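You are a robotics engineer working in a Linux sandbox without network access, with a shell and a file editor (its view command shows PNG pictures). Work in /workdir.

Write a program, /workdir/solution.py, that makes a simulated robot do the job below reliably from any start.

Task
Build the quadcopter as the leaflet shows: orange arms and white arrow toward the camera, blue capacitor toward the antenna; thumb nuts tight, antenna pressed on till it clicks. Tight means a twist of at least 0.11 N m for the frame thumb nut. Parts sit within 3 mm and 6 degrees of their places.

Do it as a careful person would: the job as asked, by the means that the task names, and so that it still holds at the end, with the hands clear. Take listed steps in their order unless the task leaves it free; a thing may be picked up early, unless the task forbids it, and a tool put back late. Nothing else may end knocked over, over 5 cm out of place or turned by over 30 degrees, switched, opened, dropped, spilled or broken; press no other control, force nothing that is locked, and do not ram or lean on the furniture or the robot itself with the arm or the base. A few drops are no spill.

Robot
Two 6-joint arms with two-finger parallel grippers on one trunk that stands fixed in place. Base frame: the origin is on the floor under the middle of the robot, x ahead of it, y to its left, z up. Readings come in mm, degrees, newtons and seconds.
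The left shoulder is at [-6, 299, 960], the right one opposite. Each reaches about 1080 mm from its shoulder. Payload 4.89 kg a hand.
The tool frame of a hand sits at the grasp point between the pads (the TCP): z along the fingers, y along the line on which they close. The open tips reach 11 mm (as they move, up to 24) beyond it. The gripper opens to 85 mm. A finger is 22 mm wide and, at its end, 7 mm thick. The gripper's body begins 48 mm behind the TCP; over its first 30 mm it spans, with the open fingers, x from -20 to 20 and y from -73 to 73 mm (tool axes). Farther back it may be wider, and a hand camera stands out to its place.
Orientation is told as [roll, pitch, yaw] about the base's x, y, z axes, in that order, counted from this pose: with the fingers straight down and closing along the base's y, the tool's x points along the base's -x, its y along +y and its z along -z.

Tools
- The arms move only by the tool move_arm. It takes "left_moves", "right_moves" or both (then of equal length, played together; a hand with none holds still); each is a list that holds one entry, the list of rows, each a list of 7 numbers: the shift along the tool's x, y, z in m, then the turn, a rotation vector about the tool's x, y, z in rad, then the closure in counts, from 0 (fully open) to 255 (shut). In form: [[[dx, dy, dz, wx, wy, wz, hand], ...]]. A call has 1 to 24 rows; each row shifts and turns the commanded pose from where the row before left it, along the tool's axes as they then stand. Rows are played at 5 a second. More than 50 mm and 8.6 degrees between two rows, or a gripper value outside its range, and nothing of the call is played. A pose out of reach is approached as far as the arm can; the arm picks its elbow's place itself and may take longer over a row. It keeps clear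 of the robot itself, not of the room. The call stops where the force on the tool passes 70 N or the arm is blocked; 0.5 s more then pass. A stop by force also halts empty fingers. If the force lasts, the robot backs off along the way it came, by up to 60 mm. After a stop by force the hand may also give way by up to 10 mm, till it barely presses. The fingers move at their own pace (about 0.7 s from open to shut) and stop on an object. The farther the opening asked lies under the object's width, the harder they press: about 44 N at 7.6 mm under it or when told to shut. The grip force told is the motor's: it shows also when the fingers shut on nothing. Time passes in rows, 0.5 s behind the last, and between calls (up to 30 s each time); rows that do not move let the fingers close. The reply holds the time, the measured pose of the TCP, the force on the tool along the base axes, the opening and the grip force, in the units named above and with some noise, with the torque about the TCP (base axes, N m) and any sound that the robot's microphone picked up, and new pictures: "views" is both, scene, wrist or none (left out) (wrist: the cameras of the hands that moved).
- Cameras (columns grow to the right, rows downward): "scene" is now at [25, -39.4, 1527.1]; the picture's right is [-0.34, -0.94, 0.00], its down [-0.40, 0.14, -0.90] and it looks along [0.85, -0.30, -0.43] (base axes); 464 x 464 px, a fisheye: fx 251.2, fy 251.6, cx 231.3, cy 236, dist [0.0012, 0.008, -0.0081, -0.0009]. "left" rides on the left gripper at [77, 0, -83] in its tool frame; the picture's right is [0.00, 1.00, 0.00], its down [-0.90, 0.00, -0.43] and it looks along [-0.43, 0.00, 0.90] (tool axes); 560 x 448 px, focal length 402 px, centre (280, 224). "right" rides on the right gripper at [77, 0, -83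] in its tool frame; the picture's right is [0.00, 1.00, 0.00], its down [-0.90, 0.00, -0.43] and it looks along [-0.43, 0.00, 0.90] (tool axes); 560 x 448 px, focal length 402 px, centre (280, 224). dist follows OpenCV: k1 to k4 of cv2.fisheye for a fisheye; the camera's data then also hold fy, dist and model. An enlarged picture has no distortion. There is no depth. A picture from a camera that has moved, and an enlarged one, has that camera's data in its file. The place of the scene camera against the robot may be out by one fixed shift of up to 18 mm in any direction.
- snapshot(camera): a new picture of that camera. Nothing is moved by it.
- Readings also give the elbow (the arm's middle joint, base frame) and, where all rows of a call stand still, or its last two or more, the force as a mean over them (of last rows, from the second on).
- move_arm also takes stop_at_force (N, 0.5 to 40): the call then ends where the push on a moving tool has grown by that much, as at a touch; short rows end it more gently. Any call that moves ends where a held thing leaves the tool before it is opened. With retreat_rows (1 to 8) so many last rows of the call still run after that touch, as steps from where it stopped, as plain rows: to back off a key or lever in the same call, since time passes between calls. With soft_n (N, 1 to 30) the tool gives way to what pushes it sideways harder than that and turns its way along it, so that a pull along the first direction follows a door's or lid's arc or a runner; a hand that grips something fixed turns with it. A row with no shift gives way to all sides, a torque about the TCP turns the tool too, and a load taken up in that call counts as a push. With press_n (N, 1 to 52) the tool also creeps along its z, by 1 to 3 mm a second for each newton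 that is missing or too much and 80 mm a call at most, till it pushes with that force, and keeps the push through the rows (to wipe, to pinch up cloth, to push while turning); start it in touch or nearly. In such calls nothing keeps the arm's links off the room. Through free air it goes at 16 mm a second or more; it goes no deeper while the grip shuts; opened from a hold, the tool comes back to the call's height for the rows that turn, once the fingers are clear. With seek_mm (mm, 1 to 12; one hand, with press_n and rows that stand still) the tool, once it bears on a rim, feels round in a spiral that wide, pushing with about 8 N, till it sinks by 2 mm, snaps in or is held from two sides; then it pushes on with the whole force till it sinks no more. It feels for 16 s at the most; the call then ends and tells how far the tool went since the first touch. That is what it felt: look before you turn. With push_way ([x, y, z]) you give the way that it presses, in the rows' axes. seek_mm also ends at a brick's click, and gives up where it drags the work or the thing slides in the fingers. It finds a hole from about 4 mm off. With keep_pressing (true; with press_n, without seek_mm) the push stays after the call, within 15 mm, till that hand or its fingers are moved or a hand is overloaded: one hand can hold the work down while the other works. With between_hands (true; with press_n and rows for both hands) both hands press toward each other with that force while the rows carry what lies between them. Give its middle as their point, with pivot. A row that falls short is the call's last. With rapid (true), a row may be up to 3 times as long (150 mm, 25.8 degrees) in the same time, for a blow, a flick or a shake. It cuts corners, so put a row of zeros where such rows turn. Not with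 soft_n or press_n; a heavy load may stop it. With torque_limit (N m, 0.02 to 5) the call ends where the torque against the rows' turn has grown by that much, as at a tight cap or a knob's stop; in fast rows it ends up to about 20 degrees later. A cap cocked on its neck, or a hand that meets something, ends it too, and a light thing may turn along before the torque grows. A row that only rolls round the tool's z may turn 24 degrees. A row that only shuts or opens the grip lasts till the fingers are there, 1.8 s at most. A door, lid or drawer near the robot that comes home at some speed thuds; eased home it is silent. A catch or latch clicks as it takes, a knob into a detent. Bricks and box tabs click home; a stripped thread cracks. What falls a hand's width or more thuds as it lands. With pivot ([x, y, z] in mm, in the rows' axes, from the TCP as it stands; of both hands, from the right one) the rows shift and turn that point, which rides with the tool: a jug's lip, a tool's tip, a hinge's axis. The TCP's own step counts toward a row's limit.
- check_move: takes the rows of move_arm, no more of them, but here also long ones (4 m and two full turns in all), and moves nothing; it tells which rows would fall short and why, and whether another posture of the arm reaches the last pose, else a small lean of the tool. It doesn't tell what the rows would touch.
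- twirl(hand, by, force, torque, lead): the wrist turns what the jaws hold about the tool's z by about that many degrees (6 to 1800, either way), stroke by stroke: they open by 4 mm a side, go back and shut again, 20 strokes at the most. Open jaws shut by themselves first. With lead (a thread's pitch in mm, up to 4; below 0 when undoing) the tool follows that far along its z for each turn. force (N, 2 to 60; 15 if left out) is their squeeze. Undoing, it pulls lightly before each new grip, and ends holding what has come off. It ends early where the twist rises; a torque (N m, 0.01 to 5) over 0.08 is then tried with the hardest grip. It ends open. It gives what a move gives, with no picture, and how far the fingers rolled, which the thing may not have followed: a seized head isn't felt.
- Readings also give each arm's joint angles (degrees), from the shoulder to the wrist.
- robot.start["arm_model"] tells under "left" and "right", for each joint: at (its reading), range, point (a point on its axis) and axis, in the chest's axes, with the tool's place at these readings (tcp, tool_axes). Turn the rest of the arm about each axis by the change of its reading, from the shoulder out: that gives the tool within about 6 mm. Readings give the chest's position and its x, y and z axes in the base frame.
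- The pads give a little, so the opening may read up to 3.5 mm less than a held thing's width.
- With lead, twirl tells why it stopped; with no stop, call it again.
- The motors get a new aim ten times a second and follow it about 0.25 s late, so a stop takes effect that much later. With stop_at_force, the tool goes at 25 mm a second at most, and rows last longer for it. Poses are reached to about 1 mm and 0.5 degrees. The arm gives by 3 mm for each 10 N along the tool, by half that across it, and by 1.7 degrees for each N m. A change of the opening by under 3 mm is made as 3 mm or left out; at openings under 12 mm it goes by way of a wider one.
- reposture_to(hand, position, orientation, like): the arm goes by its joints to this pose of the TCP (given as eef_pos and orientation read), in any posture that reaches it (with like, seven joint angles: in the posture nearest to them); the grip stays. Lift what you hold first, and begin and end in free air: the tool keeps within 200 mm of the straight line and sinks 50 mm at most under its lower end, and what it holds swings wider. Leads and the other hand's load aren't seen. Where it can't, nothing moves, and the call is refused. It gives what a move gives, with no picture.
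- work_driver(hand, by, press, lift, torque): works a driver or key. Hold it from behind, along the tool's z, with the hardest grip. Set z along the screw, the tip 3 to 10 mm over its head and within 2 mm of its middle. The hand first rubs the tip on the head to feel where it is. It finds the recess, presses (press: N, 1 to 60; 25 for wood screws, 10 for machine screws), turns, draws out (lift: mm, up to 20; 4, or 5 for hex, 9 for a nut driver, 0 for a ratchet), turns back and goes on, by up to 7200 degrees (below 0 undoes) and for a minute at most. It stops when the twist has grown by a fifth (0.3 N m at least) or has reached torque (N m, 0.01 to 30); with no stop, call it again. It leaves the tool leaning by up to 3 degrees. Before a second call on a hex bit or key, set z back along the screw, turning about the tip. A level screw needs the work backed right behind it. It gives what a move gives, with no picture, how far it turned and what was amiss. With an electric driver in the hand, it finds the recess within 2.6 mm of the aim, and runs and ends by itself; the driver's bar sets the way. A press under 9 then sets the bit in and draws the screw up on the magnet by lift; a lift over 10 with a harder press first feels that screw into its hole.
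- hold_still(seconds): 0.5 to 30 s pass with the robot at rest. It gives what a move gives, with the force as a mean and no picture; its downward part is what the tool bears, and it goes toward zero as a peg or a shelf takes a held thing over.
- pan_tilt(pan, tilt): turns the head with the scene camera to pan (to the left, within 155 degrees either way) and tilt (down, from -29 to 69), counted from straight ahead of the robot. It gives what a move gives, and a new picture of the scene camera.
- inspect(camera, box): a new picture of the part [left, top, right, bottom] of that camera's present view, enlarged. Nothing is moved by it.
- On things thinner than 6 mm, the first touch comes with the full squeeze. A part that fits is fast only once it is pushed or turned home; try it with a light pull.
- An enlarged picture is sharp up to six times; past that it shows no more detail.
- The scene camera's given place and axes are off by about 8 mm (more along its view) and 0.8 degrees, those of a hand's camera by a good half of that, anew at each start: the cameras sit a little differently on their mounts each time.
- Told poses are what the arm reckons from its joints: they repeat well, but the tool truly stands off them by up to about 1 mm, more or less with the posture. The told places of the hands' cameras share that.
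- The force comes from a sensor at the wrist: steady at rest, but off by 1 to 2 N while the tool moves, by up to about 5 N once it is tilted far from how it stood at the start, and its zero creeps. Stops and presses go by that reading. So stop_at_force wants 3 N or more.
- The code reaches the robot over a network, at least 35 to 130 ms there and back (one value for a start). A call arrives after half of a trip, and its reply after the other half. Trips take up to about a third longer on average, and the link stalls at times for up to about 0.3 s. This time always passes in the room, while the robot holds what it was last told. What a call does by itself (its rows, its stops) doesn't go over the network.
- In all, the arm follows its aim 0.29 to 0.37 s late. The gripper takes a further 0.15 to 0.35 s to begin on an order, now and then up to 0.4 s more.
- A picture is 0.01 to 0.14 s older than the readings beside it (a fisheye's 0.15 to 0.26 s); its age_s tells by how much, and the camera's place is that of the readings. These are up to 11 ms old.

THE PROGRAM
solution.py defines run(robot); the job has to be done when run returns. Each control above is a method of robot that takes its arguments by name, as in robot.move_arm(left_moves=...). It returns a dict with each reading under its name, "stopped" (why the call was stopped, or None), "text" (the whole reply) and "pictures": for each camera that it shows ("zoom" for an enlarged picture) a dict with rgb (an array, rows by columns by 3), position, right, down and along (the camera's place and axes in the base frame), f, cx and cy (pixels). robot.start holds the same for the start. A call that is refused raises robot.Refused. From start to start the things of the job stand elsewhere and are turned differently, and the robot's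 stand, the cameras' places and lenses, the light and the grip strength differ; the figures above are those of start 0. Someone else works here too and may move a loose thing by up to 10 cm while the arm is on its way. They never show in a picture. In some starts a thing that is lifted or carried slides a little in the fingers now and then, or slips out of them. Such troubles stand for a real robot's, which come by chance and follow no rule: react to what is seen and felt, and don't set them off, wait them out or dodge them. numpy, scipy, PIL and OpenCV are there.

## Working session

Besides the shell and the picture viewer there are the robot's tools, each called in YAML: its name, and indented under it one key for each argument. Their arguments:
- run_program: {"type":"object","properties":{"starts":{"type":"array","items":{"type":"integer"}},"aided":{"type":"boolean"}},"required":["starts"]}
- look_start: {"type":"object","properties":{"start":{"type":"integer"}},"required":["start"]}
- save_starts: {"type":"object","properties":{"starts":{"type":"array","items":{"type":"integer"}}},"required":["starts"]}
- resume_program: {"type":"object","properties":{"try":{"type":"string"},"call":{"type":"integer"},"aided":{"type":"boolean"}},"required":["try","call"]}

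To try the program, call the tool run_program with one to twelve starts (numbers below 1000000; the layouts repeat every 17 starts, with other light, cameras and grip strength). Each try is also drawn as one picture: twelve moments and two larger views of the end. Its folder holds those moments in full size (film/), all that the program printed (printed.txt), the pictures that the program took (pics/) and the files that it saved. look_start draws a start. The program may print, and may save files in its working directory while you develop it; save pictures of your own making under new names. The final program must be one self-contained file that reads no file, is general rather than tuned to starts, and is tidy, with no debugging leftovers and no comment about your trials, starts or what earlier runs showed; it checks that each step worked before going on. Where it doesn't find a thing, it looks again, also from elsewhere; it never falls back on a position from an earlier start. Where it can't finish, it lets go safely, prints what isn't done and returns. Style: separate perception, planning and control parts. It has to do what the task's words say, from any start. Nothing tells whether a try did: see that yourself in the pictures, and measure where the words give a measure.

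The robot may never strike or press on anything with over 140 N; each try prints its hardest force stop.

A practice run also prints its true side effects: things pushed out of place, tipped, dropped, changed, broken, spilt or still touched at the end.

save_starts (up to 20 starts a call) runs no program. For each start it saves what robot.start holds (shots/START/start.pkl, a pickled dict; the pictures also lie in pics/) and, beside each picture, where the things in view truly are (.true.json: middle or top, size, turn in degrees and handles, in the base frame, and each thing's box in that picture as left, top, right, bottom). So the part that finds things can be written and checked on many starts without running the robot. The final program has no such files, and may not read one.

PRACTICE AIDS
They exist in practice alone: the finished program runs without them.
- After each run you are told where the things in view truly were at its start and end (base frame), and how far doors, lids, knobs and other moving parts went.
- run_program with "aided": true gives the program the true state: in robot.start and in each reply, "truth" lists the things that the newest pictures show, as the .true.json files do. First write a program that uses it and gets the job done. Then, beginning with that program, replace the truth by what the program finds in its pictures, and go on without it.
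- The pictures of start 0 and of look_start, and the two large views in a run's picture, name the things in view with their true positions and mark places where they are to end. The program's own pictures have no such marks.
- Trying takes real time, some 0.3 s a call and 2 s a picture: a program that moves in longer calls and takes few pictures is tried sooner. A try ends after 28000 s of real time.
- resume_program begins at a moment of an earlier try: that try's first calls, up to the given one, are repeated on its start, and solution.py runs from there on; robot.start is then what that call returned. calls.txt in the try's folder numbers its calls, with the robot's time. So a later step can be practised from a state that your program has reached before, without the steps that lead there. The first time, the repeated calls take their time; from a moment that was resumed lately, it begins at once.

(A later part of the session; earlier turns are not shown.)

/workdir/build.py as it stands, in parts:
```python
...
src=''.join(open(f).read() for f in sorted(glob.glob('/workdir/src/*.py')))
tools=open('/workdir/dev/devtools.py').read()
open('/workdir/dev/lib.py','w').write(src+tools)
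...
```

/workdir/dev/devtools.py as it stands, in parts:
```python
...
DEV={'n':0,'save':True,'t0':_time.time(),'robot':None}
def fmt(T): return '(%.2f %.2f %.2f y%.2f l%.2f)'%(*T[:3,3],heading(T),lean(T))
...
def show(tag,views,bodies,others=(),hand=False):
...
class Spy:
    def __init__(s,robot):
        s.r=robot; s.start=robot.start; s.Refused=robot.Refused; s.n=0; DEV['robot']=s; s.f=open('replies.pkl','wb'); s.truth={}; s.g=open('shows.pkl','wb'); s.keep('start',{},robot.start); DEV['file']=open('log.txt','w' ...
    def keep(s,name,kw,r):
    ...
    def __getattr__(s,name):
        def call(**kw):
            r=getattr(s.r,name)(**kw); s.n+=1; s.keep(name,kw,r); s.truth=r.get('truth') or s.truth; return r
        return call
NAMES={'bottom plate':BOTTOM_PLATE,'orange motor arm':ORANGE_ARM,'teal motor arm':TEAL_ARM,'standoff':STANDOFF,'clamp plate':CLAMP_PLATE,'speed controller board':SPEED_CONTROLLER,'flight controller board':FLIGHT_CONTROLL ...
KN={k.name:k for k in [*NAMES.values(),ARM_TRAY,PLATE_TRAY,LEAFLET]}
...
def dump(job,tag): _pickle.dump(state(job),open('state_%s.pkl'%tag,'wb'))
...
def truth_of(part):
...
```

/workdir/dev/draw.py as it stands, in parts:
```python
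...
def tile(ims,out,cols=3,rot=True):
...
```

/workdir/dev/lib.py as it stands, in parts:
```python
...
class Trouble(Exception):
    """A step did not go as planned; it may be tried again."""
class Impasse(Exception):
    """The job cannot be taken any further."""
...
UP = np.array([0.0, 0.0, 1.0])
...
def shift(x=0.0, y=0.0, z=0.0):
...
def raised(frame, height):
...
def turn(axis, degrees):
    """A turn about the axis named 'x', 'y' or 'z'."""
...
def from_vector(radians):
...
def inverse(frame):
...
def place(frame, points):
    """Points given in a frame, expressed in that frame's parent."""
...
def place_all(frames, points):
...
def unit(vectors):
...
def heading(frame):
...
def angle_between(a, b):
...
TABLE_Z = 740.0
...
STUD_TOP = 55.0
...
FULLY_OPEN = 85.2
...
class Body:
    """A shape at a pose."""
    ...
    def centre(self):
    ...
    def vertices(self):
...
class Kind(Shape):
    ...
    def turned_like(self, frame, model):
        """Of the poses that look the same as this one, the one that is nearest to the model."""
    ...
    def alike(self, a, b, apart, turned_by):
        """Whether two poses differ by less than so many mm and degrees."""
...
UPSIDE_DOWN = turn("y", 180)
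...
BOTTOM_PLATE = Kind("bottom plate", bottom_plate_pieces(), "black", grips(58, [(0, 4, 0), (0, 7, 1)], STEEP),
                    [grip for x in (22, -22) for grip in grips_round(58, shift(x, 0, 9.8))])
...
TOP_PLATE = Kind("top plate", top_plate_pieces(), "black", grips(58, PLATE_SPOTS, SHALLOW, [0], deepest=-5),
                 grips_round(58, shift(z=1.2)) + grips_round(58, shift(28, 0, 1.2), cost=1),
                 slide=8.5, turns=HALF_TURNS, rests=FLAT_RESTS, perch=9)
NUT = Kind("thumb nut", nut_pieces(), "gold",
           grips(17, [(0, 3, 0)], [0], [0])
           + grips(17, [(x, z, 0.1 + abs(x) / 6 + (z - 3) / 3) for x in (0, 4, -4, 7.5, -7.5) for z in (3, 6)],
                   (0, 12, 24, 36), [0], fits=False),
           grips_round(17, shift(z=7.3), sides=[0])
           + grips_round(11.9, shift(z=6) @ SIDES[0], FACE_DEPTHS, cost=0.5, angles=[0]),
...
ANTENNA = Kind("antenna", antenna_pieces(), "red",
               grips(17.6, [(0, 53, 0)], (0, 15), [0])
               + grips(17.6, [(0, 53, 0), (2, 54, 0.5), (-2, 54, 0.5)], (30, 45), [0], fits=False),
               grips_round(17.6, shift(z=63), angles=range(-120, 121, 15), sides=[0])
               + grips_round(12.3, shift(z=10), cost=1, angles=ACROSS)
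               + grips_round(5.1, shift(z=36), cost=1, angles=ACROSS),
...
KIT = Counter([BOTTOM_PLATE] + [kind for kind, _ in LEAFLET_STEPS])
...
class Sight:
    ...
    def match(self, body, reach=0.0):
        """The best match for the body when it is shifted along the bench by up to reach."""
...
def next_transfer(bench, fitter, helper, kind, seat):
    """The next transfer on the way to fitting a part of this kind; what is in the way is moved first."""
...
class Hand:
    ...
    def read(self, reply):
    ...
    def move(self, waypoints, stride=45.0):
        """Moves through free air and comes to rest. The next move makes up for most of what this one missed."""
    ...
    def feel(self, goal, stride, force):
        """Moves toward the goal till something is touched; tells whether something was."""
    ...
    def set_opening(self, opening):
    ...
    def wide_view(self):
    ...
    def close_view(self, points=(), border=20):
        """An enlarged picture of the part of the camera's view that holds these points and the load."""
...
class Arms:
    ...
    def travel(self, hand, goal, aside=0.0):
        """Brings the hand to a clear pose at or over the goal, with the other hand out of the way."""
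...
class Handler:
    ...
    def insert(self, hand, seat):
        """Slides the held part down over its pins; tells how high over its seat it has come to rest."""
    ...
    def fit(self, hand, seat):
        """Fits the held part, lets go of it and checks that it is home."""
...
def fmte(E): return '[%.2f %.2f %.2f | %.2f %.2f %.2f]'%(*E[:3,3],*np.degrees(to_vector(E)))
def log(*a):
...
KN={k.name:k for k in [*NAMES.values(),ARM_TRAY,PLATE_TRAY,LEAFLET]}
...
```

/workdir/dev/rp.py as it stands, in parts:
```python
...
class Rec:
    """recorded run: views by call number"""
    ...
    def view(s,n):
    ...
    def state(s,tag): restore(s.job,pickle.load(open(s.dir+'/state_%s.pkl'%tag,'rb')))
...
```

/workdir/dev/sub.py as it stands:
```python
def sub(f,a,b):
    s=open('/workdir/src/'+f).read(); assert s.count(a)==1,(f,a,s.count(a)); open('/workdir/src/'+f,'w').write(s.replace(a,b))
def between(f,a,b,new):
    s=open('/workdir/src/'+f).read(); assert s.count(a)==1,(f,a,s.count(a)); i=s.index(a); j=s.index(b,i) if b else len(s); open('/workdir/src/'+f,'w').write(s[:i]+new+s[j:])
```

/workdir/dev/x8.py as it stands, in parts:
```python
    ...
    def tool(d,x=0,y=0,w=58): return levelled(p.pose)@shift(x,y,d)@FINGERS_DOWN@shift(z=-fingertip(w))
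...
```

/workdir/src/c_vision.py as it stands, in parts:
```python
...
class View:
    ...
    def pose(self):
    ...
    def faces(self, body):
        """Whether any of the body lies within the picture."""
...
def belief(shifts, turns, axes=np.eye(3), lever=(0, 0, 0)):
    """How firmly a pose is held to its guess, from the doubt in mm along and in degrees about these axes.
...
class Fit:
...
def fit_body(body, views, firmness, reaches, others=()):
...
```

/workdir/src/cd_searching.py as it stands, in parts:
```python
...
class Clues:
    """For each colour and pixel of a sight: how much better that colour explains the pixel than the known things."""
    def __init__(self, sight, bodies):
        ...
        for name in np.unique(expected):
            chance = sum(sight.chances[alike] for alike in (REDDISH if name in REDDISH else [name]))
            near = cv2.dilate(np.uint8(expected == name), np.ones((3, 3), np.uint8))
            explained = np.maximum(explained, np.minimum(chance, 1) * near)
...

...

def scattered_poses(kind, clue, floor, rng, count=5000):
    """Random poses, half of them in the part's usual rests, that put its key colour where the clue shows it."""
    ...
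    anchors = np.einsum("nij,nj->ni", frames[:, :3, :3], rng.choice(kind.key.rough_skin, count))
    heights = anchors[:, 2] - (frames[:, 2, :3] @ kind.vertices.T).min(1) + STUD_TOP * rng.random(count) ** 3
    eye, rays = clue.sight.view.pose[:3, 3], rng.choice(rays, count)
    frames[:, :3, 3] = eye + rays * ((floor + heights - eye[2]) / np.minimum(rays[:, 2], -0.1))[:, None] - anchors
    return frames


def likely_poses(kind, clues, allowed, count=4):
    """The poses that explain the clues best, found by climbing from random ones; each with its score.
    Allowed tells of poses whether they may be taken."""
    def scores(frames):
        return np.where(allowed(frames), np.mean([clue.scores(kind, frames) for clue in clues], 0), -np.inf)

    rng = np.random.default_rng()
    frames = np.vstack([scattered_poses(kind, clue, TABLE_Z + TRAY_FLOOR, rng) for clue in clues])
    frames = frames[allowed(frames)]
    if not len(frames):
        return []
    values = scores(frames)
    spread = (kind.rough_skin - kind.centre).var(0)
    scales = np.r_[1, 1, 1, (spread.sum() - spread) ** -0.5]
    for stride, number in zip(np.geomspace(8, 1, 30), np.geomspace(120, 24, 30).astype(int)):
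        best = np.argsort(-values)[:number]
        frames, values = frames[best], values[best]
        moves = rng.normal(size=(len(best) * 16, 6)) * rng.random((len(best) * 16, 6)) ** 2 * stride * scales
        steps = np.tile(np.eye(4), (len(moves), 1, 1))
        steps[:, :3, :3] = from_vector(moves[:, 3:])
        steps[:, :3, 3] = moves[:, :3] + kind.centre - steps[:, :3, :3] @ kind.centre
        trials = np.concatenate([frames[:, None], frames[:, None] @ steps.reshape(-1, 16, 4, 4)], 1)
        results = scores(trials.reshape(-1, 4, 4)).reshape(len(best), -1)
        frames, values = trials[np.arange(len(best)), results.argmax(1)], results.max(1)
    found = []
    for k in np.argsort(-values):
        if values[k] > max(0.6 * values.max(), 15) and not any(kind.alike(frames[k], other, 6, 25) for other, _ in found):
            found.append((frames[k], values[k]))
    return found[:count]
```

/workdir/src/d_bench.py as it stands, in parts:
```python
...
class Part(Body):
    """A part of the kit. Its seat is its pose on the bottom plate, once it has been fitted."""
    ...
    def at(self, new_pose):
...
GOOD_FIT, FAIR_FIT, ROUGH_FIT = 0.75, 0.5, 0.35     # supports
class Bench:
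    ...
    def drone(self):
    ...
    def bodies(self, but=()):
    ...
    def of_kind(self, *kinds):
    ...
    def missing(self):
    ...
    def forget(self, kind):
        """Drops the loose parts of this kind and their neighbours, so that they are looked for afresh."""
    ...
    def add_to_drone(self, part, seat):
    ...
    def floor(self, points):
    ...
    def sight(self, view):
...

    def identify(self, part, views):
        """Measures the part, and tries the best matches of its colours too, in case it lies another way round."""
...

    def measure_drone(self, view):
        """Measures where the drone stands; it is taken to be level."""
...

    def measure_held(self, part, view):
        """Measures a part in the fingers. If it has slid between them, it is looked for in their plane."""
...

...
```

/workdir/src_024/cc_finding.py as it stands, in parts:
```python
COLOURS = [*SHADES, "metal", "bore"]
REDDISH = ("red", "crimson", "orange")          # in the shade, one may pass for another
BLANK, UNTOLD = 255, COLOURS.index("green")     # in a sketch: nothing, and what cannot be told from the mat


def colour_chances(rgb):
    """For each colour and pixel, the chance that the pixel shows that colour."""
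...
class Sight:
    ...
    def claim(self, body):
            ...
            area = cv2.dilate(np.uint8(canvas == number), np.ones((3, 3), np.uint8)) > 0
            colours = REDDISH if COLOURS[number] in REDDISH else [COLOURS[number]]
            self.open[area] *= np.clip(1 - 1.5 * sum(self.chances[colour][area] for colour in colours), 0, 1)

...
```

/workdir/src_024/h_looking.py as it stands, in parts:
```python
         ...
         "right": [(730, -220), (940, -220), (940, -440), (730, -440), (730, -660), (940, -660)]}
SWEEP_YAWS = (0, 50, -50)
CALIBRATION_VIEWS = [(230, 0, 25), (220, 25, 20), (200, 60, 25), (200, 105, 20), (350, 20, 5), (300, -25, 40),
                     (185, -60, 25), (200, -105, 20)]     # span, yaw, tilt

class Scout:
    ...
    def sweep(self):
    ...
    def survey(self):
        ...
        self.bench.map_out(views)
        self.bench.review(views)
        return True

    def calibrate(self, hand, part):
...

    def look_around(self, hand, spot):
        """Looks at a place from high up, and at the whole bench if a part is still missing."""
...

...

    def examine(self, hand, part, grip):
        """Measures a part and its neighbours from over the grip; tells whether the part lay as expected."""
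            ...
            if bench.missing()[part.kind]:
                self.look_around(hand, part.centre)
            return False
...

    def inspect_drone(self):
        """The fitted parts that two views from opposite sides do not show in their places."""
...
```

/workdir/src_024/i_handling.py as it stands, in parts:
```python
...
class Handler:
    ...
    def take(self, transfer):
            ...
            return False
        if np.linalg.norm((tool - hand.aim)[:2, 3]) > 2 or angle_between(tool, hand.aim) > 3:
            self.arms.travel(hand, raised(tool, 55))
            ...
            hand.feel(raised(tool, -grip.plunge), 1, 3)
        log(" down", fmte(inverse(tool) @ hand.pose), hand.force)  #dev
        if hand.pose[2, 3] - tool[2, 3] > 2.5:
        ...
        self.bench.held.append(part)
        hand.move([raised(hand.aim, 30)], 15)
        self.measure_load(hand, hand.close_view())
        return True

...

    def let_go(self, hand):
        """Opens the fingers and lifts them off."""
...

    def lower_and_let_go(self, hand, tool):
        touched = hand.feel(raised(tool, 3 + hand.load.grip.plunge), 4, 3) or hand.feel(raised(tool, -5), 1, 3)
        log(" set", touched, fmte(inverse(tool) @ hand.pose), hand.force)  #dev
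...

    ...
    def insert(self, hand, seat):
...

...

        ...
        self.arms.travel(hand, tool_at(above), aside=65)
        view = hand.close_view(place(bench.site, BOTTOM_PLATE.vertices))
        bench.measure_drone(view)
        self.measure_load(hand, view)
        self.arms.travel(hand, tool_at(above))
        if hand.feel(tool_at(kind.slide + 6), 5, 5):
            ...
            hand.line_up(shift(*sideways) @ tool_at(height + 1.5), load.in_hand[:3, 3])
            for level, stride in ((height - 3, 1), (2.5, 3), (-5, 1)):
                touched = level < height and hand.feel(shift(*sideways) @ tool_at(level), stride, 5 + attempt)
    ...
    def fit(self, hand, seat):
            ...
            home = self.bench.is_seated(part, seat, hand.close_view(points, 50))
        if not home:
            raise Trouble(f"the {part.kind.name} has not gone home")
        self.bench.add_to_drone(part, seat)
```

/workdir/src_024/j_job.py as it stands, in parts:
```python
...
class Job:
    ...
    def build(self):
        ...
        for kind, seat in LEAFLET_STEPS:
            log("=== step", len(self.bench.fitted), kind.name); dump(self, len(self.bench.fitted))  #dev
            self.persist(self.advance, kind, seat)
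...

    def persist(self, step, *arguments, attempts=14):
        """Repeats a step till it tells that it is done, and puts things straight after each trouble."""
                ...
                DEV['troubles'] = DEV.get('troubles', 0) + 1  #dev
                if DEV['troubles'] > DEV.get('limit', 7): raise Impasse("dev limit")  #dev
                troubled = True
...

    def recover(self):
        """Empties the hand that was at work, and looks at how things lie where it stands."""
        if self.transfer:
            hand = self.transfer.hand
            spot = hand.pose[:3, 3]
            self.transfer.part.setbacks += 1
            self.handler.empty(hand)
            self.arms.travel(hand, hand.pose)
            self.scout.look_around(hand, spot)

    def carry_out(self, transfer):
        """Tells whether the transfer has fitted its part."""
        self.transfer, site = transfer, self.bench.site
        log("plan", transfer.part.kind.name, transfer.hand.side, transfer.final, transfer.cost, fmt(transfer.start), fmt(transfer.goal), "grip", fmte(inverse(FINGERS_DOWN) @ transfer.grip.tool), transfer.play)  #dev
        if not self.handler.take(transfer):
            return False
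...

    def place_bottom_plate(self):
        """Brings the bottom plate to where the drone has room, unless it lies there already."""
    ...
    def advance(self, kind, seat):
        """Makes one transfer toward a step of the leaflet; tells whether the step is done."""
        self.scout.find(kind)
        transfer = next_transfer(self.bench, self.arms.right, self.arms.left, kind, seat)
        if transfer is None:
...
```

View /workdir/pics/a.png

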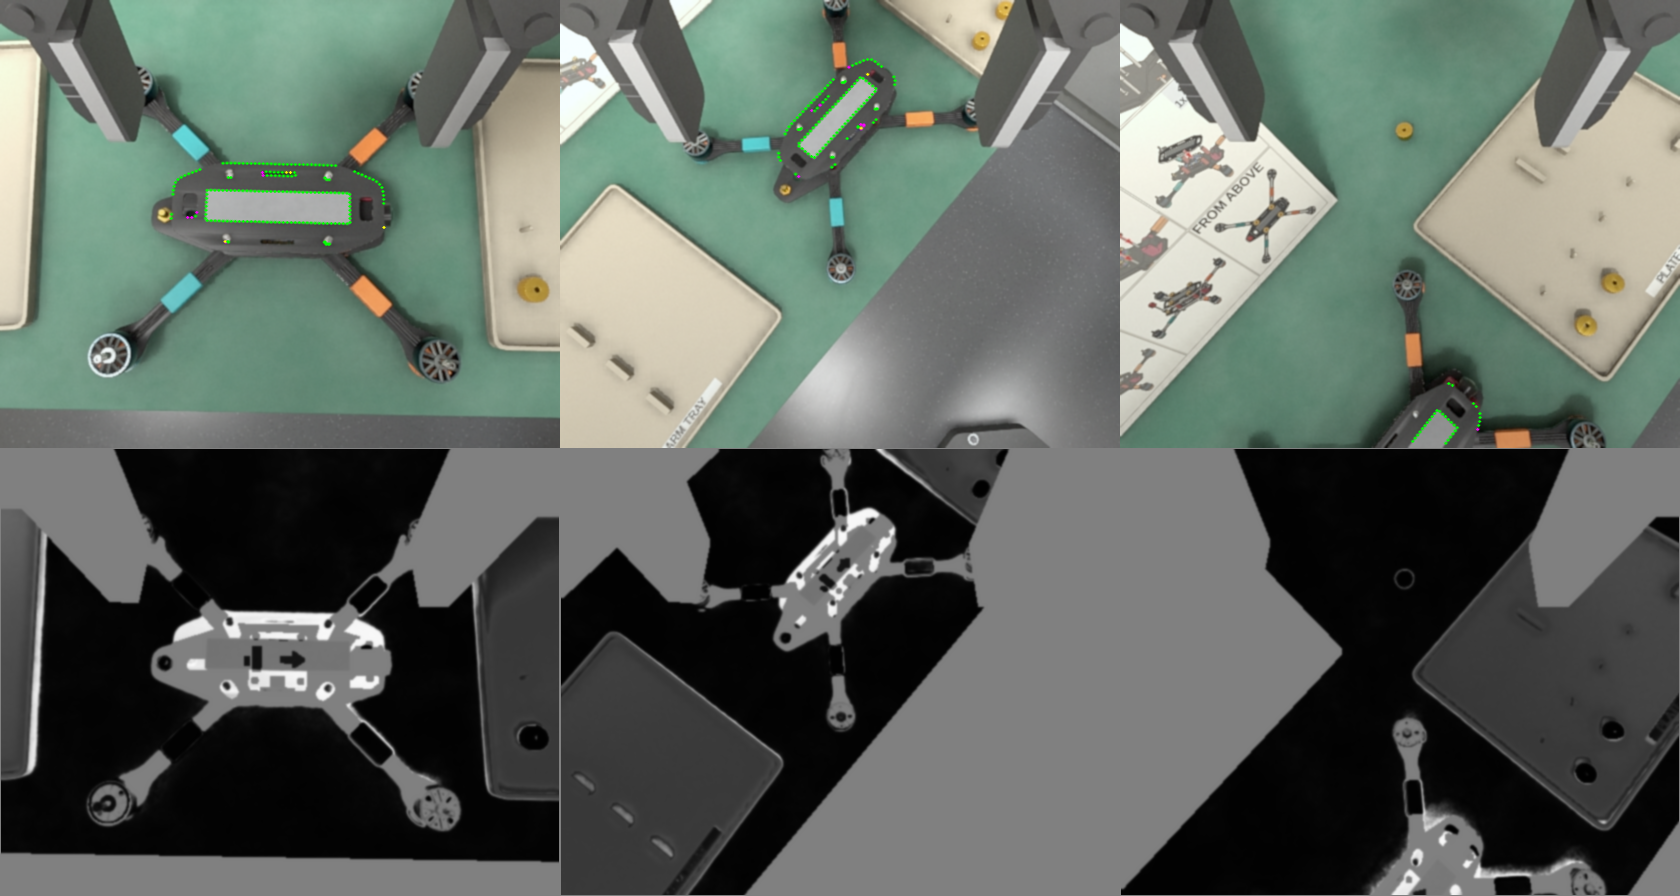

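```bash
cd /workdir && cat > /tmp/e.py <<'E'
import sys; sys.path.insert(0,'/workdir/dev')
from sub import *
sub('cd_searching.py','''            chance = sum(sight.chances[alike] for alike in (REDDISH if name in REDDISH else [name]))
''','''            chance = sum(sight.chances[alike] for alike in PASSES_FOR.get(name, [name]))
''')
sub('cc_finding.py','''REDDISH = ("red", "crimson", "orange")          # in the shade, one may pass for another
BLANK, UNTOLD = 255, COLOURS.index("green")     # in a sketch: nothing, and what cannot be told from the mat
''','''BLANK, UNTOLD = 255, COLOURS.index("green")     # in a sketch: nothing, and what cannot be told from the mat
REDDISH = ("red", "crimson", "orange")
PASSES_FOR = dict.fromkeys(REDDISH, REDDISH) | {"tray": ("tray", "white")}      # in the shade, or in glare
''')
sub('cc_finding.py','''            colours = REDDISH if COLOURS[number] in REDDISH else [COLOURS[number]]
''','''            colours = PASSES_FOR.get(COLOURS[number], [COLOURS[number]])
''')
between('cd_searching.py','def likely_poses',None,'''def likely_poses(kind, clues, allowed, count=4):
    """The poses that explain the clues best, found by climbing from random ones.
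    Allowed tells of poses whether they may be taken."""
    def scores(frames):
        return np.where(allowed(frames), sum(clue.scores(kind, frames) for clue in clues), -np.inf)

    rng = np.random.default_rng()
    frames = np.vstack([scattered_poses(kind, clue, rng) for clue in clues])
    frames = frames[allowed(frames)]
    if not len(frames):
        return []
    values = scores(frames)
    spread = (kind.rough_skin - kind.centre).var(0)
    scales = np.r_[1, 1, 1, (spread.sum() - spread) ** -0.5]
    for stride, number in zip(np.geomspace(8, 1, 30), np.geomspace(120, 24, 30).astype(int)):
        frames = frames[np.argsort(-values)[:number]]
        moves = rng.normal(size=(len(frames) * 16, 6)) * rng.random((len(frames) * 16, 6)) ** 2 * stride * scales
        moves[::16] = 0
        steps = np.tile(np.eye(4), (len(moves), 1, 1))
        steps[:, :3, :3] = from_vector(moves[:, 3:])
        steps[:, :3, 3] = moves[:, :3] + kind.centre - steps[:, :3, :3] @ kind.centre
        trials = frames[:, None] @ steps.reshape(-1, 16, 4, 4)
        results = scores(trials.reshape(-1, 4, 4)).reshape(-1, 16)
        frames, values = trials[np.arange(len(frames)), results.argmax(1)], results.max(1)
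    found = []
    for k in np.argsort(-values):
        if values[k] > max(0.6 * values.max(), 30) and not any(kind.alike(frames[k], other, 6, 25) for other in found):
            found.append(frames[k])
    return found[:count]
''')
sub('cd_searching.py','def scattered_poses(kind, clue, floor, rng, count=5000):','def scattered_poses(kind, clue, rng, count=5000):')
sub('cd_searching.py','''    heights = anchors[:, 2] - (frames[:, 2, :3] @ kind.vertices.T).min(1) + STUD_TOP * rng.random(count) ** 3
''','''    heights = anchors[:, 2] - lowest_points(kind, frames) + TABLE_Z + STUD_TOP * rng.random(count) ** 2
''')
sub('cd_searching.py','((floor + heights - eye[2]) /','((heights - eye[2]) /')
sub('cd_searching.py','def scattered_poses','''def lowest_points(kind, frames):
    return (frames[:, 2, :3] @ kind.vertices.T).min(1) + frames[:, 2, 3]


def scattered_poses''')
between('d_bench.py','    def identify(self, part, views):','    def measure_drone','''    def identify(self, part, views, reach=None):
        """The fit of a part however it may lie: as it is thought to, unless another pose within this reach
        explains the edges and the colours clearly better. Without a pose, the part is looked for anywhere."""
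        def allowed(frames):
            centres = place_all(frames, kind.centre[None])[:, 0]
            near = part.pose is None or np.linalg.norm((centres - part.centre)[:, :2], axis=1) < kind.radius + 10
            return near & (lowest_points(kind, frames) > self.floor(centres) - 6)

        def merit(fit):
            return fit.support * fit.length * max(sum(clue.scores(kind, fit.pose[None])[0] for clue in clues), 0)

        kind, clues = part.kind, [Clues(self.sight(view), self.bodies(but=[part])) for view in views]
        fits = [] if part.pose is None else [self.measure(part, views)]
        guesses = likely_poses(kind, clues, allowed)
        if kind is NUT and fits:
            guesses.append(fits[0].pose @ shift(*kind.centre) @ UPSIDE_DOWN @ shift(*-kind.centre))
        for guess in guesses:
            if not any(fit.support > GOOD_FIT and kind.alike(guess, fit.pose, 4, 15) for fit in fits):
                fits.append(self.measure(part, views, guess))
        log("    merits", [round(merit(f) / 1000) for f in fits])  #dev
        return max(fits, key=lambda fit: merit(fit) * (1.1 if fit is fits[0] else 1), default=Fit(None, 0.0, 0.0))

'''.replace(', reach=None','').replace("unless another pose within this reach\n        explains the edges and the colours clearly better.","unless another pose nearby explains the\n        edges and the colours clearly better."))
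E
python3 /tmp/e.py; python3 build.py
cat > dev/t38.py <<'E'
# identify on recorded 'take' records, also from wrong guesses
from rp import *
def shows(r):
    f=open(r.dir+'/shows.pkl','rb')
    while True:
        try: yield pickle.load(f)
        except Exception: return
def setup(r,s):
    b=r.b; b.loose=[]; b.fitted=[]; b.fixtures=[]; b.held=[]
    for n,T in s['others']:
        if isinstance(n,(tuple,list)):
            b.site=T
            for nn,S in n[1]: p=Part(KN[nn],S); b.loose.append(p); b.add_to_drone(p,S)
        elif KN[n] in KIT: b.loose.append(Part(KN[n],T))
        else: b.fixtures.append(Body(KN[n],T))
    return [r.view(v[0]) for v in s['views']]
if __name__=='__main__':
  rng=np.random.default_rng(1)
  for run in sys.argv[1:]:
    r=Rec(run); r.state('survey'); b=r.b
    for s in shows(r):
        if s['tag']!='take': continue
        vs=setup(r,s); n,T=s['bodies'][0]; k=KN[n]
        W=[turn('z',180),turn('z',90),UPSIDE_DOWN,turn('x',90)][rng.integers(4)]
        out=[]
        for G in (T,shift(3,-3,0)@T@shift(*k.centre)@W@shift(*-k.centre)):
            p=Part(k,G); b.loose.append(p); L=[]; lib.log=lambda *a:L.append(a); t0=time.time(); f=b.identify(p,vs); b.loose.remove(p)
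            out.append('%s %.2f %s %.0fs'%('ok' if k.alike(f.pose,T,1,3) else 'DIFF '+fmte(inverse(T)@k.turned_like(f.pose,T)),f.support,L[-1][1],time.time()-t0))
        print(run,s['n'],n[:12],' || '.join(out),flush=True)
E
(timeout 570 python3 dev/t38.py 024_start20 023_start1 > /tmp/a.txt 2>&1 & timeout 570 python3 dev/t38.py 024_start23 022_start0 > /tmp/b.txt 2>&1; wait; cat /tmp/a.txt /tmp/b.txt)
```

```text
024_start20 64 bottom plate ok 0.82 [8908, 8908, 2541, 8908] 4s || ok 0.82 [0, 8908, 2541] 3s
024_start20 83 orange motor ok 0.79 [1006, 1001, 604] 3s || ok 0.78 [7, 994] 2s
024_start20 109 orange motor ok 0.86 [1413, 1413] 2s || ok 0.86 [0, 1413] 3s
024_start20 126 orange motor ok 0.88 [1821, 1828] 2s || ok 0.88 [0, 1828] 2s
024_start20 145 orange motor ok 0.84 [1435] 2s || ok 0.84 [53, 1444] 2s
024_start20 172 teal motor a ok 0.83 [1556, 1565] 3s || ok 0.83 [163, 1565] 3s
024_start20 202 teal motor a ok 0.87 [1760, 1770, 1761] 3s || ok 0.87 [0, 1761] 2s
024_start20 227 clamp plate ok 0.86 [4500, 4497, 3961, 4173] 4s || ok 0.86 [188, 4500, 3961] 3s
024_start20 253 speed contro ok 0.94 [1232] 3s || ok 0.94 [0, 1232] 2s
024_start20 279 flight contr ok 0.99 [1234, 1234, 457] 3s || ok 0.99 [367, 1234, 1234, 457] 2s
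024_start20 298 flight contr ok 0.98 [1223, 1223] 2s || ok 0.98 [758, 1223, 465] 2s
024_start20 304 flight contr ok 0.98 [1214] 2s || ok 0.98 [380, 1214, 1214, 447] 2s
024_start20 330 nose camera ok 0.68 [327, 325] 2s || ok 0.68 [4, 324] 2s
024_start20 349 nose camera ok 0.76 [337, 334] 2s || ok 0.75 [0, 334] 2s
024_start20 374 standoff ok 0.96 [23] 2s || ok 0.94 [20] 2s
024_start20 403 standoff ok 0.92 [22, 23] 2s || ok 0.96 [21] 2s
024_start20 431 standoff ok 0.98 [24, 28] 2s || ok 0.97 [25] 2s
024_start20 455 standoff ok 0.86 [30, 30] 1s || ok 0.88 [29, 33] 1s
024_start20 479 top plate ok 0.72 [6206, 5913] 4s || ok 0.72 [5913, 5913] 2s
024_start20 504 thumb nut ok 0.96 [70, 14, 72, 18, 58] 2s || ok 0.96 [72, 73, 15, 72, 17, 60] 2s
024_start20 563 thumb nut ok 0.98 [74, 15, 73, 59, 76] 2s || ok 0.98 [8, 14, 73, 20, 11] 2s
024_start20 628 thumb nut ok 0.95 [65, 68, 50] 2s || ok 0.95 [9, 65, 68, 17, 9] 2s
024_start20 683 thumb nut ok 0.95 [58, 59, 58, 10, 59, 56] 2s || ok 0.96 [7, 57, 57, 59, 52, 11] 2s
024_start20 704 thumb nut ok 0.98 [75, 75, 63, 19] 2s || ok 0.99 [63, 17, 76, 75, 27] 2s
024_start20 764 antenna ok 0.96 [190, 192] 2s || ok 0.95 [0, 205] 2s
024_start20 784 antenna ok 0.93 [165, 155] 2s || ok 0.93 [146, 159] 2s
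023_start1 65 bottom plate ok 0.84 [9898, 9898] 2s || ok 0.84 [0, 9898, 2191] 2s
023_start1 84 orange motor ok 0.84 [1446, 1446] 3s || ok 0.84 [2, 1446] 2s
023_start1 114 orange motor ok 0.89 [1526] 2s || ok 0.88 [64, 1520] 2s
023_start1 131 orange motor ok 0.88 [1565, 1557] 2s || ok 0.88 [0, 1565, 1565] 2s
023_start1 149 orange motor ok 0.85 [1488, 1496] 3s || ok 0.85 [81, 1492] 2s
023_start1 174 teal motor a ok 0.89 [1572, 1572] 3s || ok 0.89 [0, 1572] 2s
023_start1 192 teal motor a ok 0.82 [1367] 2s || ok 0.82 [3, 1360] 2s
023_start1 217 teal motor a ok 0.89 [1438, 1445] 2s || ok 0.89 [57, 1445, 1438] 2s
023_start1 236 teal motor a ok 0.81 [1351] 2s || ok 0.81 [0, 1350] 2s
023_start1 260 clamp plate ok 0.93 [1552, 1436, 1554] 3s || ok 0.93 [52, 1435, 1561] 2s
023_start1 294 speed contro ok 0.92 [1112, 1112] 2s || ok 0.92 [1107, 1112] 2s
023_start1 320 flight contr ok 0.99 [1082, 1082, 432, 432] 2s || ok 0.99 [432, 1082, 1082, 432, 432] 3s
023_start1 339 flight contr ok 0.98 [1208, 1208, 360, 424] 3s || ok 0.98 [124, 1208] 2s
023_start1 366 nose camera ok 0.79 [328] 1s || ok 0.79 [2, 325] 2s
023_start1 390 standoff ok 0.91 [32, 33] 2s || ok 0.93 [35, 29] 1s
023_start1 406 standoff ok 0.98 [32, 32] 2s || ok 0.89 [0, 27] 1s
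023_start1 430 standoff ok 1.00 [34, 42] 1s || ok 1.00 [39] 1s
023_start1 455 standoff ok 0.99 [27, 27] 1s || ok 0.99 [25, 27] 1s
023_start1 479 standoff ok 0.95 [52] 1s || ok 0.97 [55] 1s
023_start1 503 top plate ok 0.72 [5670, 5479, 5670, 461] 2s || ok 0.72 [0, 5670, 378] 1s
023_start1 528 thumb nut ok 0.98 [76, 78, 18, 77, 63] 1s || ok 0.99 [78, 21, 61] 1s
023_start1 583 thumb nut ok 0.99 [77, 18, 77, 61, 78] 1s || ok 0.98 [16, 78, 61, 8] 1s
023_start1 643 thumb nut ok 0.99 [78, 77, 14, 62, 77] 1s || ok 0.99 [61, 20, 76, 61, 77] 1s
023_start1 697 thumb nut ok 0.96 [46, 47, 7, 31, 6] 1s || ok 0.97 [7, 47, 31, 30, 7] 1s
023_start1 704 thumb nut DIFF [0.86 -0.76 -0.01 | -3.77 -4.46 0.48] 0.74 [30, 18, 19, 5, 6, 27] 1s || DIFF [0.75 -0.76 0.01 | -3.78 -3.82 0.39] 0.74 [16, 7, 15, 31, 27, 15] 1s
023_start1 715 thumb nut ok 0.99 [50, 33, 13, 16] 1s || ok 0.99 [35, 50, 51, 34] 1s
023_start1 734 thumb nut ok 0.95 [70, 20, 68, 58, 55] 1s || ok 0.95 [71, 21, 71, 70, 59] 1s
023_start1 790 antenna ok 0.79 [193, 189] 1s || ok 0.81 [0, 192] 1s
023_start1 809 antenna ok 0.94 [186] 1s || ok 0.94 [0, 179] 1s
024_start23 64 bottom plate ok 0.80 [8105, 8105] 4s || ok 0.80 [0, 8105] 3s
024_start23 82 orange motor ok 0.84 [1181, 1173, 540] 3s || ok 0.84 [0, 1181, 1181, 547] 4s
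024_start23 107 orange motor ok 0.90 [1494, 1494, 1494, 1494] 3s || ok 0.90 [0, 1494, 1494] 3s
024_start23 127 orange motor ok 0.86 [1447] 2s || ok 0.86 [73, 1447] 2s
024_start23 153 teal motor a ok 0.86 [1358, 1358] 3s || ok 0.86 [170, 1358] 3s
024_start23 179 teal motor a ok 0.85 [1423, 1423, 1423] 3s || ok 0.85 [157, 1423] 3s
024_start23 198 teal motor a ok 0.82 [1282] 3s || ok 0.81 [78, 1253] 2s
024_start23 223 clamp plate ok 0.88 [4673, 4673] 3s || ok 0.88 [1, 4674] 2s
024_start23 247 speed contro ok 0.91 [1174, 1178, 775] 3s || ok 0.91 [0, 1174] 2s
024_start23 273 flight contr ok 0.99 [1198, 450] 3s || ok 0.99 [338, 1198, 450] 2s
024_start23 292 flight contr ok 0.98 [1147, 1147, 431, 359] 2s || ok 0.98 [0, 1147, 1147, 431] 3s
024_start23 319 nose camera ok 0.77 [428, 423] 2s || ok 0.77 [12, 426] 2s
024_start23 338 nose camera ok 0.72 [333, 334] 2s || ok 0.72 [7, 333, 332] 2s
024_start23 362 standoff ok 0.95 [32, 33] 2s || ok 0.94 [0, 31] 2s
024_start23 387 standoff ok 0.99 [34, 36] 2s || ok 0.99 [35, 37] 2s
024_start23 411 standoff ok 0.93 [29, 29] 2s || ok 0.93 [29, 30] 2s
024_start23 437 standoff ok 0.96 [77, 82, 78] 2s || ok 0.95 [75, 79] 2s
024_start23 462 top plate ok 0.77 [6470, 6309, 1084] 4s || ok 0.77 [1087, 6309] 2s
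024_start23 488 thumb nut ok 0.97 [74, 15, 73, 58, 61] 2s || ok 0.96 [71, 16, 73, 75, 61] 2s
024_start23 543 thumb nut ok 0.97 [70, 71, 17, 50, 52] 2s || ok 0.98 [69, 20, 71, 51, 51] 2s
024_start23 562 thumb nut ok 0.96 [65, 15, 47, 62, 16] 2s || ok 0.96 [8, 64, 15, 45, 63, 7] 2s
024_start23 616 thumb nut ok 1.00 [81, 81, 61, 80] 2s || ok 0.99 [9, 80, 20, 63, 12] 2s
024_start23 634 thumb nut ok 0.95 [71, 16, 69, 54] 2s || ok 0.95 [7, 71, 16, 54, 16, 8] 2s
024_start23 694 thumb nut ok 0.95 [53, 51, 49, 51, 43] 2s || ok 0.96 [47, 50, 50, 47, 53] 2s
024_start23 712 thumb nut ok 0.94 [67, 13, 17, 58] 2s || ok 0.95 [5, 17, 70, 59, 67, 8] 2s
024_start23 769 antenna ok 0.96 [205, 221] 2s || ok 0.96 [206, 221] 2s
024_start23 788 antenna ok 0.96 [193, 184] 2s || ok 0.95 [178, 184] 2s
022_start0 64 bottom plate ok 0.81 [7926, 7990, 7990, 1885] 2s || ok 0.81 [7924, 7990] 2s
022_start0 82 orange motor ok 0.74 [1231, 1241] 2s || ok 0.73 [224, 1221, 1223] 3s
022_start0 89 orange motor ok 0.79 [1376, 1376] 3s || ok 0.79 [0, 1376] 3s
022_start0 116 orange motor ok 0.74 [963, 970, 963] 2s || ok 0.74 [142, 970, 967] 2s
022_start0 140 teal motor a ok 0.82 [1232, 1232] 2s || ok 0.82 [0, 1232] 2s
022_start0 164 teal motor a DIFF [49.04 -43.63 57.10 | -58.38 -20.69 -44.14] 0.32 [0, 2, 0, 0] 2s || DIFF [56.88 -44.43 57.39 | -50.58 -25.91 -46.53] 0.29 [0, 3, 0, 0] 2s
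022_start0 174 teal motor a DIFF [-0.37 1.89 -1.96 | -69.85 -0.22 -2.70] 0.90 [182, 1085, 1103, 96, 199] 3s || DIFF [-0.37 1.89 -1.95 | -70.13 -0.22 -2.76] 0.90 [36, 1101, 193, 1093] 2s
022_start0 184 teal motor a DIFF [0.70 -4.63 7.11 | -107.11 -0.81 -0.80] 0.89 [147, 1107, 102] 3s || DIFF [0.70 -4.63 7.12 | -107.17 -0.81 -0.81] 0.89 [0, 1096, 118] 2s
022_start0 194 teal motor a DIFF [-1.46 -4.51 6.75 | -107.94 -0.92 -1.23] 0.91 [162, 1144, 1160, 180] 3s || DIFF [-1.45 -4.51 6.75 | -107.95 -0.92 -1.23] 0.91 [0, 1170, 1141, 218] 2s
022_start0 204 teal motor a DIFF [0.78 -4.58 7.26 | -107.15 -0.73 -0.64] 0.89 [239, 1118, 174] 3s || DIFF [0.78 -4.58 7.26 | -107.11 -0.72 -0.63] 0.89 [12, 1100, 1115, 66] 3s
022_start0 214 teal motor a DIFF [1.14 -4.62 7.36 | -106.56 -0.34 -0.07] 0.87 [92, 1075, 161] 3s || DIFF [1.14 -4.62 7.36 | -106.57 -0.34 -0.07] 0.87 [48, 1076, 117] 2s
022_start0 224 teal motor a DIFF [-0.29 0.74 -1.33 | -74.12 -0.24 -1.59] 0.91 [185, 1167, 102, 1167] 2s || DIFF [-0.29 0.74 -1.33 | -74.11 -0.24 -1.59] 0.91 [0, 1147, 1167, 107] 3s
022_start0 234 teal motor a DIFF [-0.36 -3.20 2.10 | -117.71 -1.70 -2.68] 0.92 [308, 1145, 86, 390] 3s || DIFF [-0.36 -3.20 2.10 | -117.73 -1.70 -2.68] 0.92 [0, 1145, 116, 384] 2s
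```

```bash
cd /workdir && cat > /tmp/e.py <<'E'
import sys; sys.path.insert(0,'/workdir/dev')
from sub import *
between('d_bench.py','    def measure_drone(self, view):','    def measure_held','''    def scrutinise(self, views):
        """Reviews the views, then makes sure of the parts that are new and searches for those still missing."""
        known = list(self.loose)
        self.review(views)
        for view in views if self.fitted else ():
            if self.sight(view).match(self.drone()).in_sight > 0.7 and self.measure_drone(view):
                break
        for part in [part for part in self.loose if part not in known]:
            self.loose.remove(part)
            self.admit(part, views)
        for kind in self.missing().elements():
            self.admit(Part(kind, None), views)

    def admit(self, part, views):
        """Takes the part in among the loose ones if the views clearly show it, and it is none that is known."""
        fit, kind = self.identify(part, views), part.kind
        taken = [other.pose for other in self.of_kind(kind)] + [self.site @ p.seat for p in self.fitted if p.kind is kind]
        log("   admit", kind.name, fit.pose is not None and fmt(fit.pose), fit.support, fit.length)  #dev
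        if fit.support > FAIR_FIT and fit.length > kind.radius and not any(kind.alike(fit.pose, p, 8, 30) for p in taken):
            part.pose = fit.pose
            self.loose.append(part)
            log("   ADMITTED", truth_of(part)); show("admit", views[:3], [part], self.bodies(but=[part]))  #dev

    def measure_drone(self, view):
        """Measures where the drone stands, taking it to be level; tells whether it was found."""
        for reaches in ((6, 3, 1.5), (2, 1, 0.5)):
            level = shift(*self.site[:2, 3], TABLE_Z) @ turn("z", heading(self.site))
            fit = fit_body(self.drone().at(level), [view], belief((4, 4, 0.15), (0.05, 0.05, 4)), reaches,
                           self.held + self.loose)
            self.site = fit.pose if fit.support > FAIR_FIT else self.site
        log(" drone", fmt(fit.pose), fit.support, fit.length)  #dev
        show("drone", [view], [self.drone().at(fit.pose)], self.held)  #dev
        return fit.support > FAIR_FIT

''')
between('h_looking.py','    def look_around(self, hand, spot):','    def examine','''    def study(self, spot):
        """Looks closely at a place from three sides."""
        views = []
        for hand in sorted(self.arms.hands, key=lambda hand: np.linalg.norm((hand.kinematics.base - spot)[:2])):
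            hand.set_opening(FULLY_OPEN)
            views += [hand.wide_view() for yaw in STUDY_YAWS
                      if self.aim_camera(hand, (*spot[:2], TABLE_Z + 15), 260, yaw, 20)]
            if len(views) > 1:
                return self.bench.scrutinise(views)

    def look_for(self, kind, spot=None):
        """Looks at the spot, then at the whole bench and at the drone, till no part of this kind is missing."""
        if spot is not None:
            self.study(spot)
        if self.bench.missing()[kind]:
            self.bench.scrutinise(self.sweep())
        if self.bench.missing()[kind] and self.bench.fitted:
            self.study(self.bench.drone().centre)

    def find(self, kind):
        """Makes sure that a loose part of this kind is known."""
        for _ in SWEEP_YAWS:
            if not self.bench.of_kind(kind):
                self.look_for(kind)
        if not self.bench.of_kind(kind):
            raise Impasse(f"no {kind.name} is to be seen")

''')
sub('h_looking.py','SWEEP_YAWS = (0, 50, -50)\n','SWEEP_YAWS = (0, 50, -50)\nSTUDY_YAWS = (65, 0, -65)\n')
sub('h_looking.py','self.look_around(hand, part.centre)','self.look_for(part.kind, part.centre)')
sub('i_handling.py','''        view = hand.close_view(place(bench.site, BOTTOM_PLATE.vertices))
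        bench.measure_drone(view)
        self.measure_load(hand, view)
''','''        self.measure_drone_and_load(hand, hand.close_view(place(bench.site, BOTTOM_PLATE.vertices)))
''')
sub('i_handling.py','''                bench.measure_drone(view)
                self.measure_load(hand, view)
''','''                self.measure_drone_and_load(hand, view)
''')
sub('i_handling.py','''    def let_go(self, hand):''','''    def measure_drone_and_load(self, hand, view):
        if not self.bench.measure_drone(view):
            raise Trouble("the drone is not where it was")
        self.measure_load(hand, view)

    def let_go(self, hand):''')
sub('i_handling.py','''        if not home:
            raise''','''        if not home:
            self.bench.loose.remove(part)
            raise''')
between('i_handling.py','        if np.linalg.norm((tool - hand.aim)[:2, 3]) > 2','        log(" down"','''
        def backed_off(length):
            """The grip's pose, moved up in the plane of the pads."""
            return shift(*length * unit(UP - tool[2, 1] * tool[:3, 1])) @ tool

        if np.linalg.norm((backed_off(55) - hand.aim)[:2, 3]) > 2 or angle_between(tool, hand.aim) > 3:
            self.arms.travel(hand, backed_off(55))
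        hand.set_opening(grip.width + 2 * transfer.play)
        if not hand.feel(backed_off(2 * bool(grip.plunge)), 5, 4) and grip.plunge:
            hand.feel(backed_off(-grip.plunge), 1, 3)
''')
sub('i_handling.py','''        hand.move([raised(hand.aim, 30)], 15)
''','''        DEV['robot'].lifting(hand)  #dev
        hand.move([raised(hand.aim, 30)], 15)
''')
sub('i_handling.py','''            for level, stride in ((height - 3, 1)''','''            DEV['drop'] = None  #dev
            for level, stride in ((height - 3, 1)''')
sub('i_handling.py','''        touched = hand.feel(raised(tool, 3 +''','''        DEV['drop'] = None  #dev
        touched = hand.feel(raised(tool, 3 +''')
between('j_job.py','    def recover(self):','    def carry_out','''    def recover(self):
        """Empties the hand that was at work, and looks at how things lie where the trouble arose."""
        if self.transfer:
            hand, part = self.transfer.hand, self.transfer.part
            spot = hand.pose[:3, 3]
            part.setbacks += 1
            self.handler.empty(hand)
            self.arms.travel(hand, hand.pose)
            self.scout.look_for(part.kind, spot)
            self.transfer = None

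''')
between('j_job.py','        if not self.handler.take(transfer):','    def place_bottom_plate','''        taken = self.handler.take(transfer)
        if taken and transfer.final:
            self.handler.fit(transfer.hand, inverse(site) @ transfer.goal)
        elif taken:
            self.handler.set_down(transfer.hand, transfer.goal)
        self.transfer = None
        return taken and transfer.final

''')
between('j_job.py','        self.scout.find(kind)\n        transfer = next','    def inspect','''        bench = self.bench
        self.scout.find(kind)
        for part in bench.of_kind(kind):
            if kind not in (NUT, ANTENNA) and kind.alike(part.pose, bench.site @ seat, 2, 3):   # fallen into place
                log("fell into place")  #dev
                bench.add_to_drone(part, seat)
                return True
        transfer = next_transfer(bench, self.arms.right, self.arms.left, kind, seat)
        if transfer:
            return self.carry_out(transfer)
        spot = bench.of_kind(kind)[0].centre
        dump(self, 'noway%d' % DEV['robot'].n)  #dev
        bench.forget(kind)
        self.scout.look_for(kind, spot)
        raise Trouble(f"there is no way to grip the {kind.name}")

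''')
sub('j_job.py','attempts=14','attempts=20')
sub('j_job.py','''            log("=== step", len(self.bench.fitted), kind.name); dump(self, len(self.bench.fitted))  #dev''','''            log("=== step", len(self.bench.fitted), kind.name); dump(self, len(self.bench.fitted)); DEV['troubles'] = DEV['drops'] = 0  #dev''')
sub('j_job.py',"DEV.get('limit', 7)","DEV.get('limit', 6)")
sub('j_job.py','''        self.transfer, site = transfer, self.bench.site
''','''        self.transfer, site = transfer, self.bench.site
        dump(self, 'c%d' % DEV['robot'].n)  #dev
''')
s=open('/workdir/dev/devtools.py').read()
s=s.replace('''        def call(**kw):
            r=getattr(s.r,name)(**kw); s.n+=1; s.keep(name,kw,r); s.truth=r.get('truth') or s.truth; return r
        return call
''','''        def plain(**kw):
            r=getattr(s.r,name)(**kw); s.n+=1; s.keep(name,kw,r); s.truth=r.get('truth') or s.truth; s.time=r.get('time',s.time); return r
        def call(**kw):
            d=DEV.get('drop'); key=d and d[1].side+'_moves'
            if d and d[1].load and key in kw and s.time+0.2*(len(kw[key][0])-1)>d[0]:
                rows=kw[key][0]; k=max(0,int((d[0]-s.time)/0.2)); h=d[1]; c=int(255*(1-min(h.opening+9,85)/85.2)); DEV['drop']=None; DEV['drops']=DEV.get('drops',0)+1
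                rows=rows[:k]+[r[:6]+[c] for r in (rows[k:k+3]+[[0.]*7]*3)[:3]]
                plain(**{**kw,key:[rows[-24:] if len(rows)<=24 else rows[:21]+rows[-3:]]}); r=dict(plain(**{key:[[[0.]*6+[255]]]})); r['stopped']='DROPPED by harness'
                log('DROP',h.load.part.kind.name,'at',r[h.side+'_eef_pos'],'opening',r[h.side+'_gripper_width']); return r
            return plain(**kw)
        return call
    def lifting(s,hand):
        rng=np.random.default_rng(); p=DEV.get('p_drop',{}); p=p.get(hand.load.part.kind.name,p.get('*',0))*0.3**DEV.get('drops',0)
        DEV['drop']=(s.time+rng.uniform(1,DEV.get('t_drop',13)),hand) if rng.random()<p else None
''').replace("s.n=0; DEV['robot']=s;","s.n=0; s.time=0; DEV['robot']=s;")
open('/workdir/dev/devtools.py','w').write(s)
E
python3 /tmp/e.py; echo "DEV['p_drop']={'*':0.65,'bottom plate':0.4}" > dev/drops.py; python3 build.py dev dev/drops.py; python3 - <<'E'
import sys; sys.path.insert(0,'/workdir/dev')
from rp import *
r=Rec('024_start22',560); r.state(13); b=r.b; b.loose=[p for p in b.loose if p.kind is not TOP_PLATE]
DEV['robot']=r.robot; r.robot.truth=[]
t0=time.time(); b.scrutinise([r.view(n) for n in (510,524,528)]); print(time.time()-t0)
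b.loose=[p for p in b.loose if p.kind is not TOP_PLATE]
t0=time.time(); b.scrutinise(r.views(514,534)); print(time.time()-t0)
print([(k,v) for k,v in r.R[505][2].items() if k in('time','stopped')])
E
python3 dev/t33.py 024_start19 024_start22 023_start4 023_start1
```

```text
#528  drone (790.72 -289.34 740.02 y-90.45 l0.00) 0.20 195.00
#528  drone (789.93 -289.05 739.97 y-90.37 l0.00) 0.30 216.00
#528      measure top plate free (790.70 -289.23 786.90 y-90.38 l0.59) 0.94 rest (791.36 -289.11 739.83 y-89.47 l0.00) 0.50 66.00
#528      measure top plate free (790.72 -289.23 786.84 y-90.40 l0.50) 0.94 rest (791.36 -289.20 739.83 y-89.43 l0.00) 0.50 66.00
#528      measure top plate free (790.69 -289.24 786.96 y-90.37 l0.67) 0.94 rest (791.39 -289.74 739.82 y-89.31 l0.00) 0.52 69.00
#528      measure top plate free (790.70 -289.24 786.92 y-90.37 l0.60) 0.94 rest (791.36 -289.23 739.83 y-89.41 l0.00) 0.50 66.00
#528     merits [4123, 4122, 4136, 4131]
#528    admit top plate (790.70 -289.23 786.90 y-90.38 l0.59) 0.94 759.00
#528    ADMITTED no truth
6.703551292419434
#534  drone (789.93 -289.05 739.97 y-90.37 l0.00) 0.30 216.00
#534  drone (789.90 -288.76 739.98 y-90.47 l0.00) 0.17 141.00
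#534  drone (790.68 -289.57 740.01 y-90.36 l0.01) 0.24 180.00
#534      measure top plate free (790.28 -289.13 786.87 y-90.16 l0.33) 0.84 rest (792.34 -292.33 739.83 y-91.46 l0.01) 0.52 105.00
#534      measure top plate free (790.28 -289.17 786.82 y89.85 l0.36) 0.83 rest (792.50 -292.47 739.83 y88.76 l0.01) 0.55 108.00
#534      measure top plate free (790.28 -289.13 786.90 y-90.15 l0.40) 0.84 rest (792.49 -292.44 739.84 y-91.34 l0.01) 0.55 108.00
#534     merits [6684, 6035, 6706]
#534    admit top plate (790.28 -289.13 786.87 y-90.16 l0.33) 0.84 1014.00
#534    ADMITTED no truth
17.680838108062744
[('stopped', 'stopped in row 4 (right hand): the held thing left the tool; the commanded pose is now the measured one'), ('time', 873.4)]
024_start19 19 19 {} [] 52s
024_start22 18 18 {'orange motor arm': 1} [] 58s
023_start4 19 19 {} [] 51s
023_start1 19 19 {} [] 56s
```

```bash
cd /workdir && cat > /tmp/e.py <<'E'
import sys; sys.path.insert(0,'/workdir/dev')
from sub import *
sub('d_bench.py','''            self.admit(part, views)
        for kind''','''            self.admit(part, [view for view in views if view.faces(part)])
        self.search_missing(views)

    def search_missing(self, views):
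        for kind''')
sub('h_looking.py','''        self.bench.review(views)
        return True''','''        self.bench.review(views)
        self.bench.search_missing(views)
        return True''')
E
python3 /tmp/e.py; python3 build.py dev dev/drops.py
```

```text
(no output)
```

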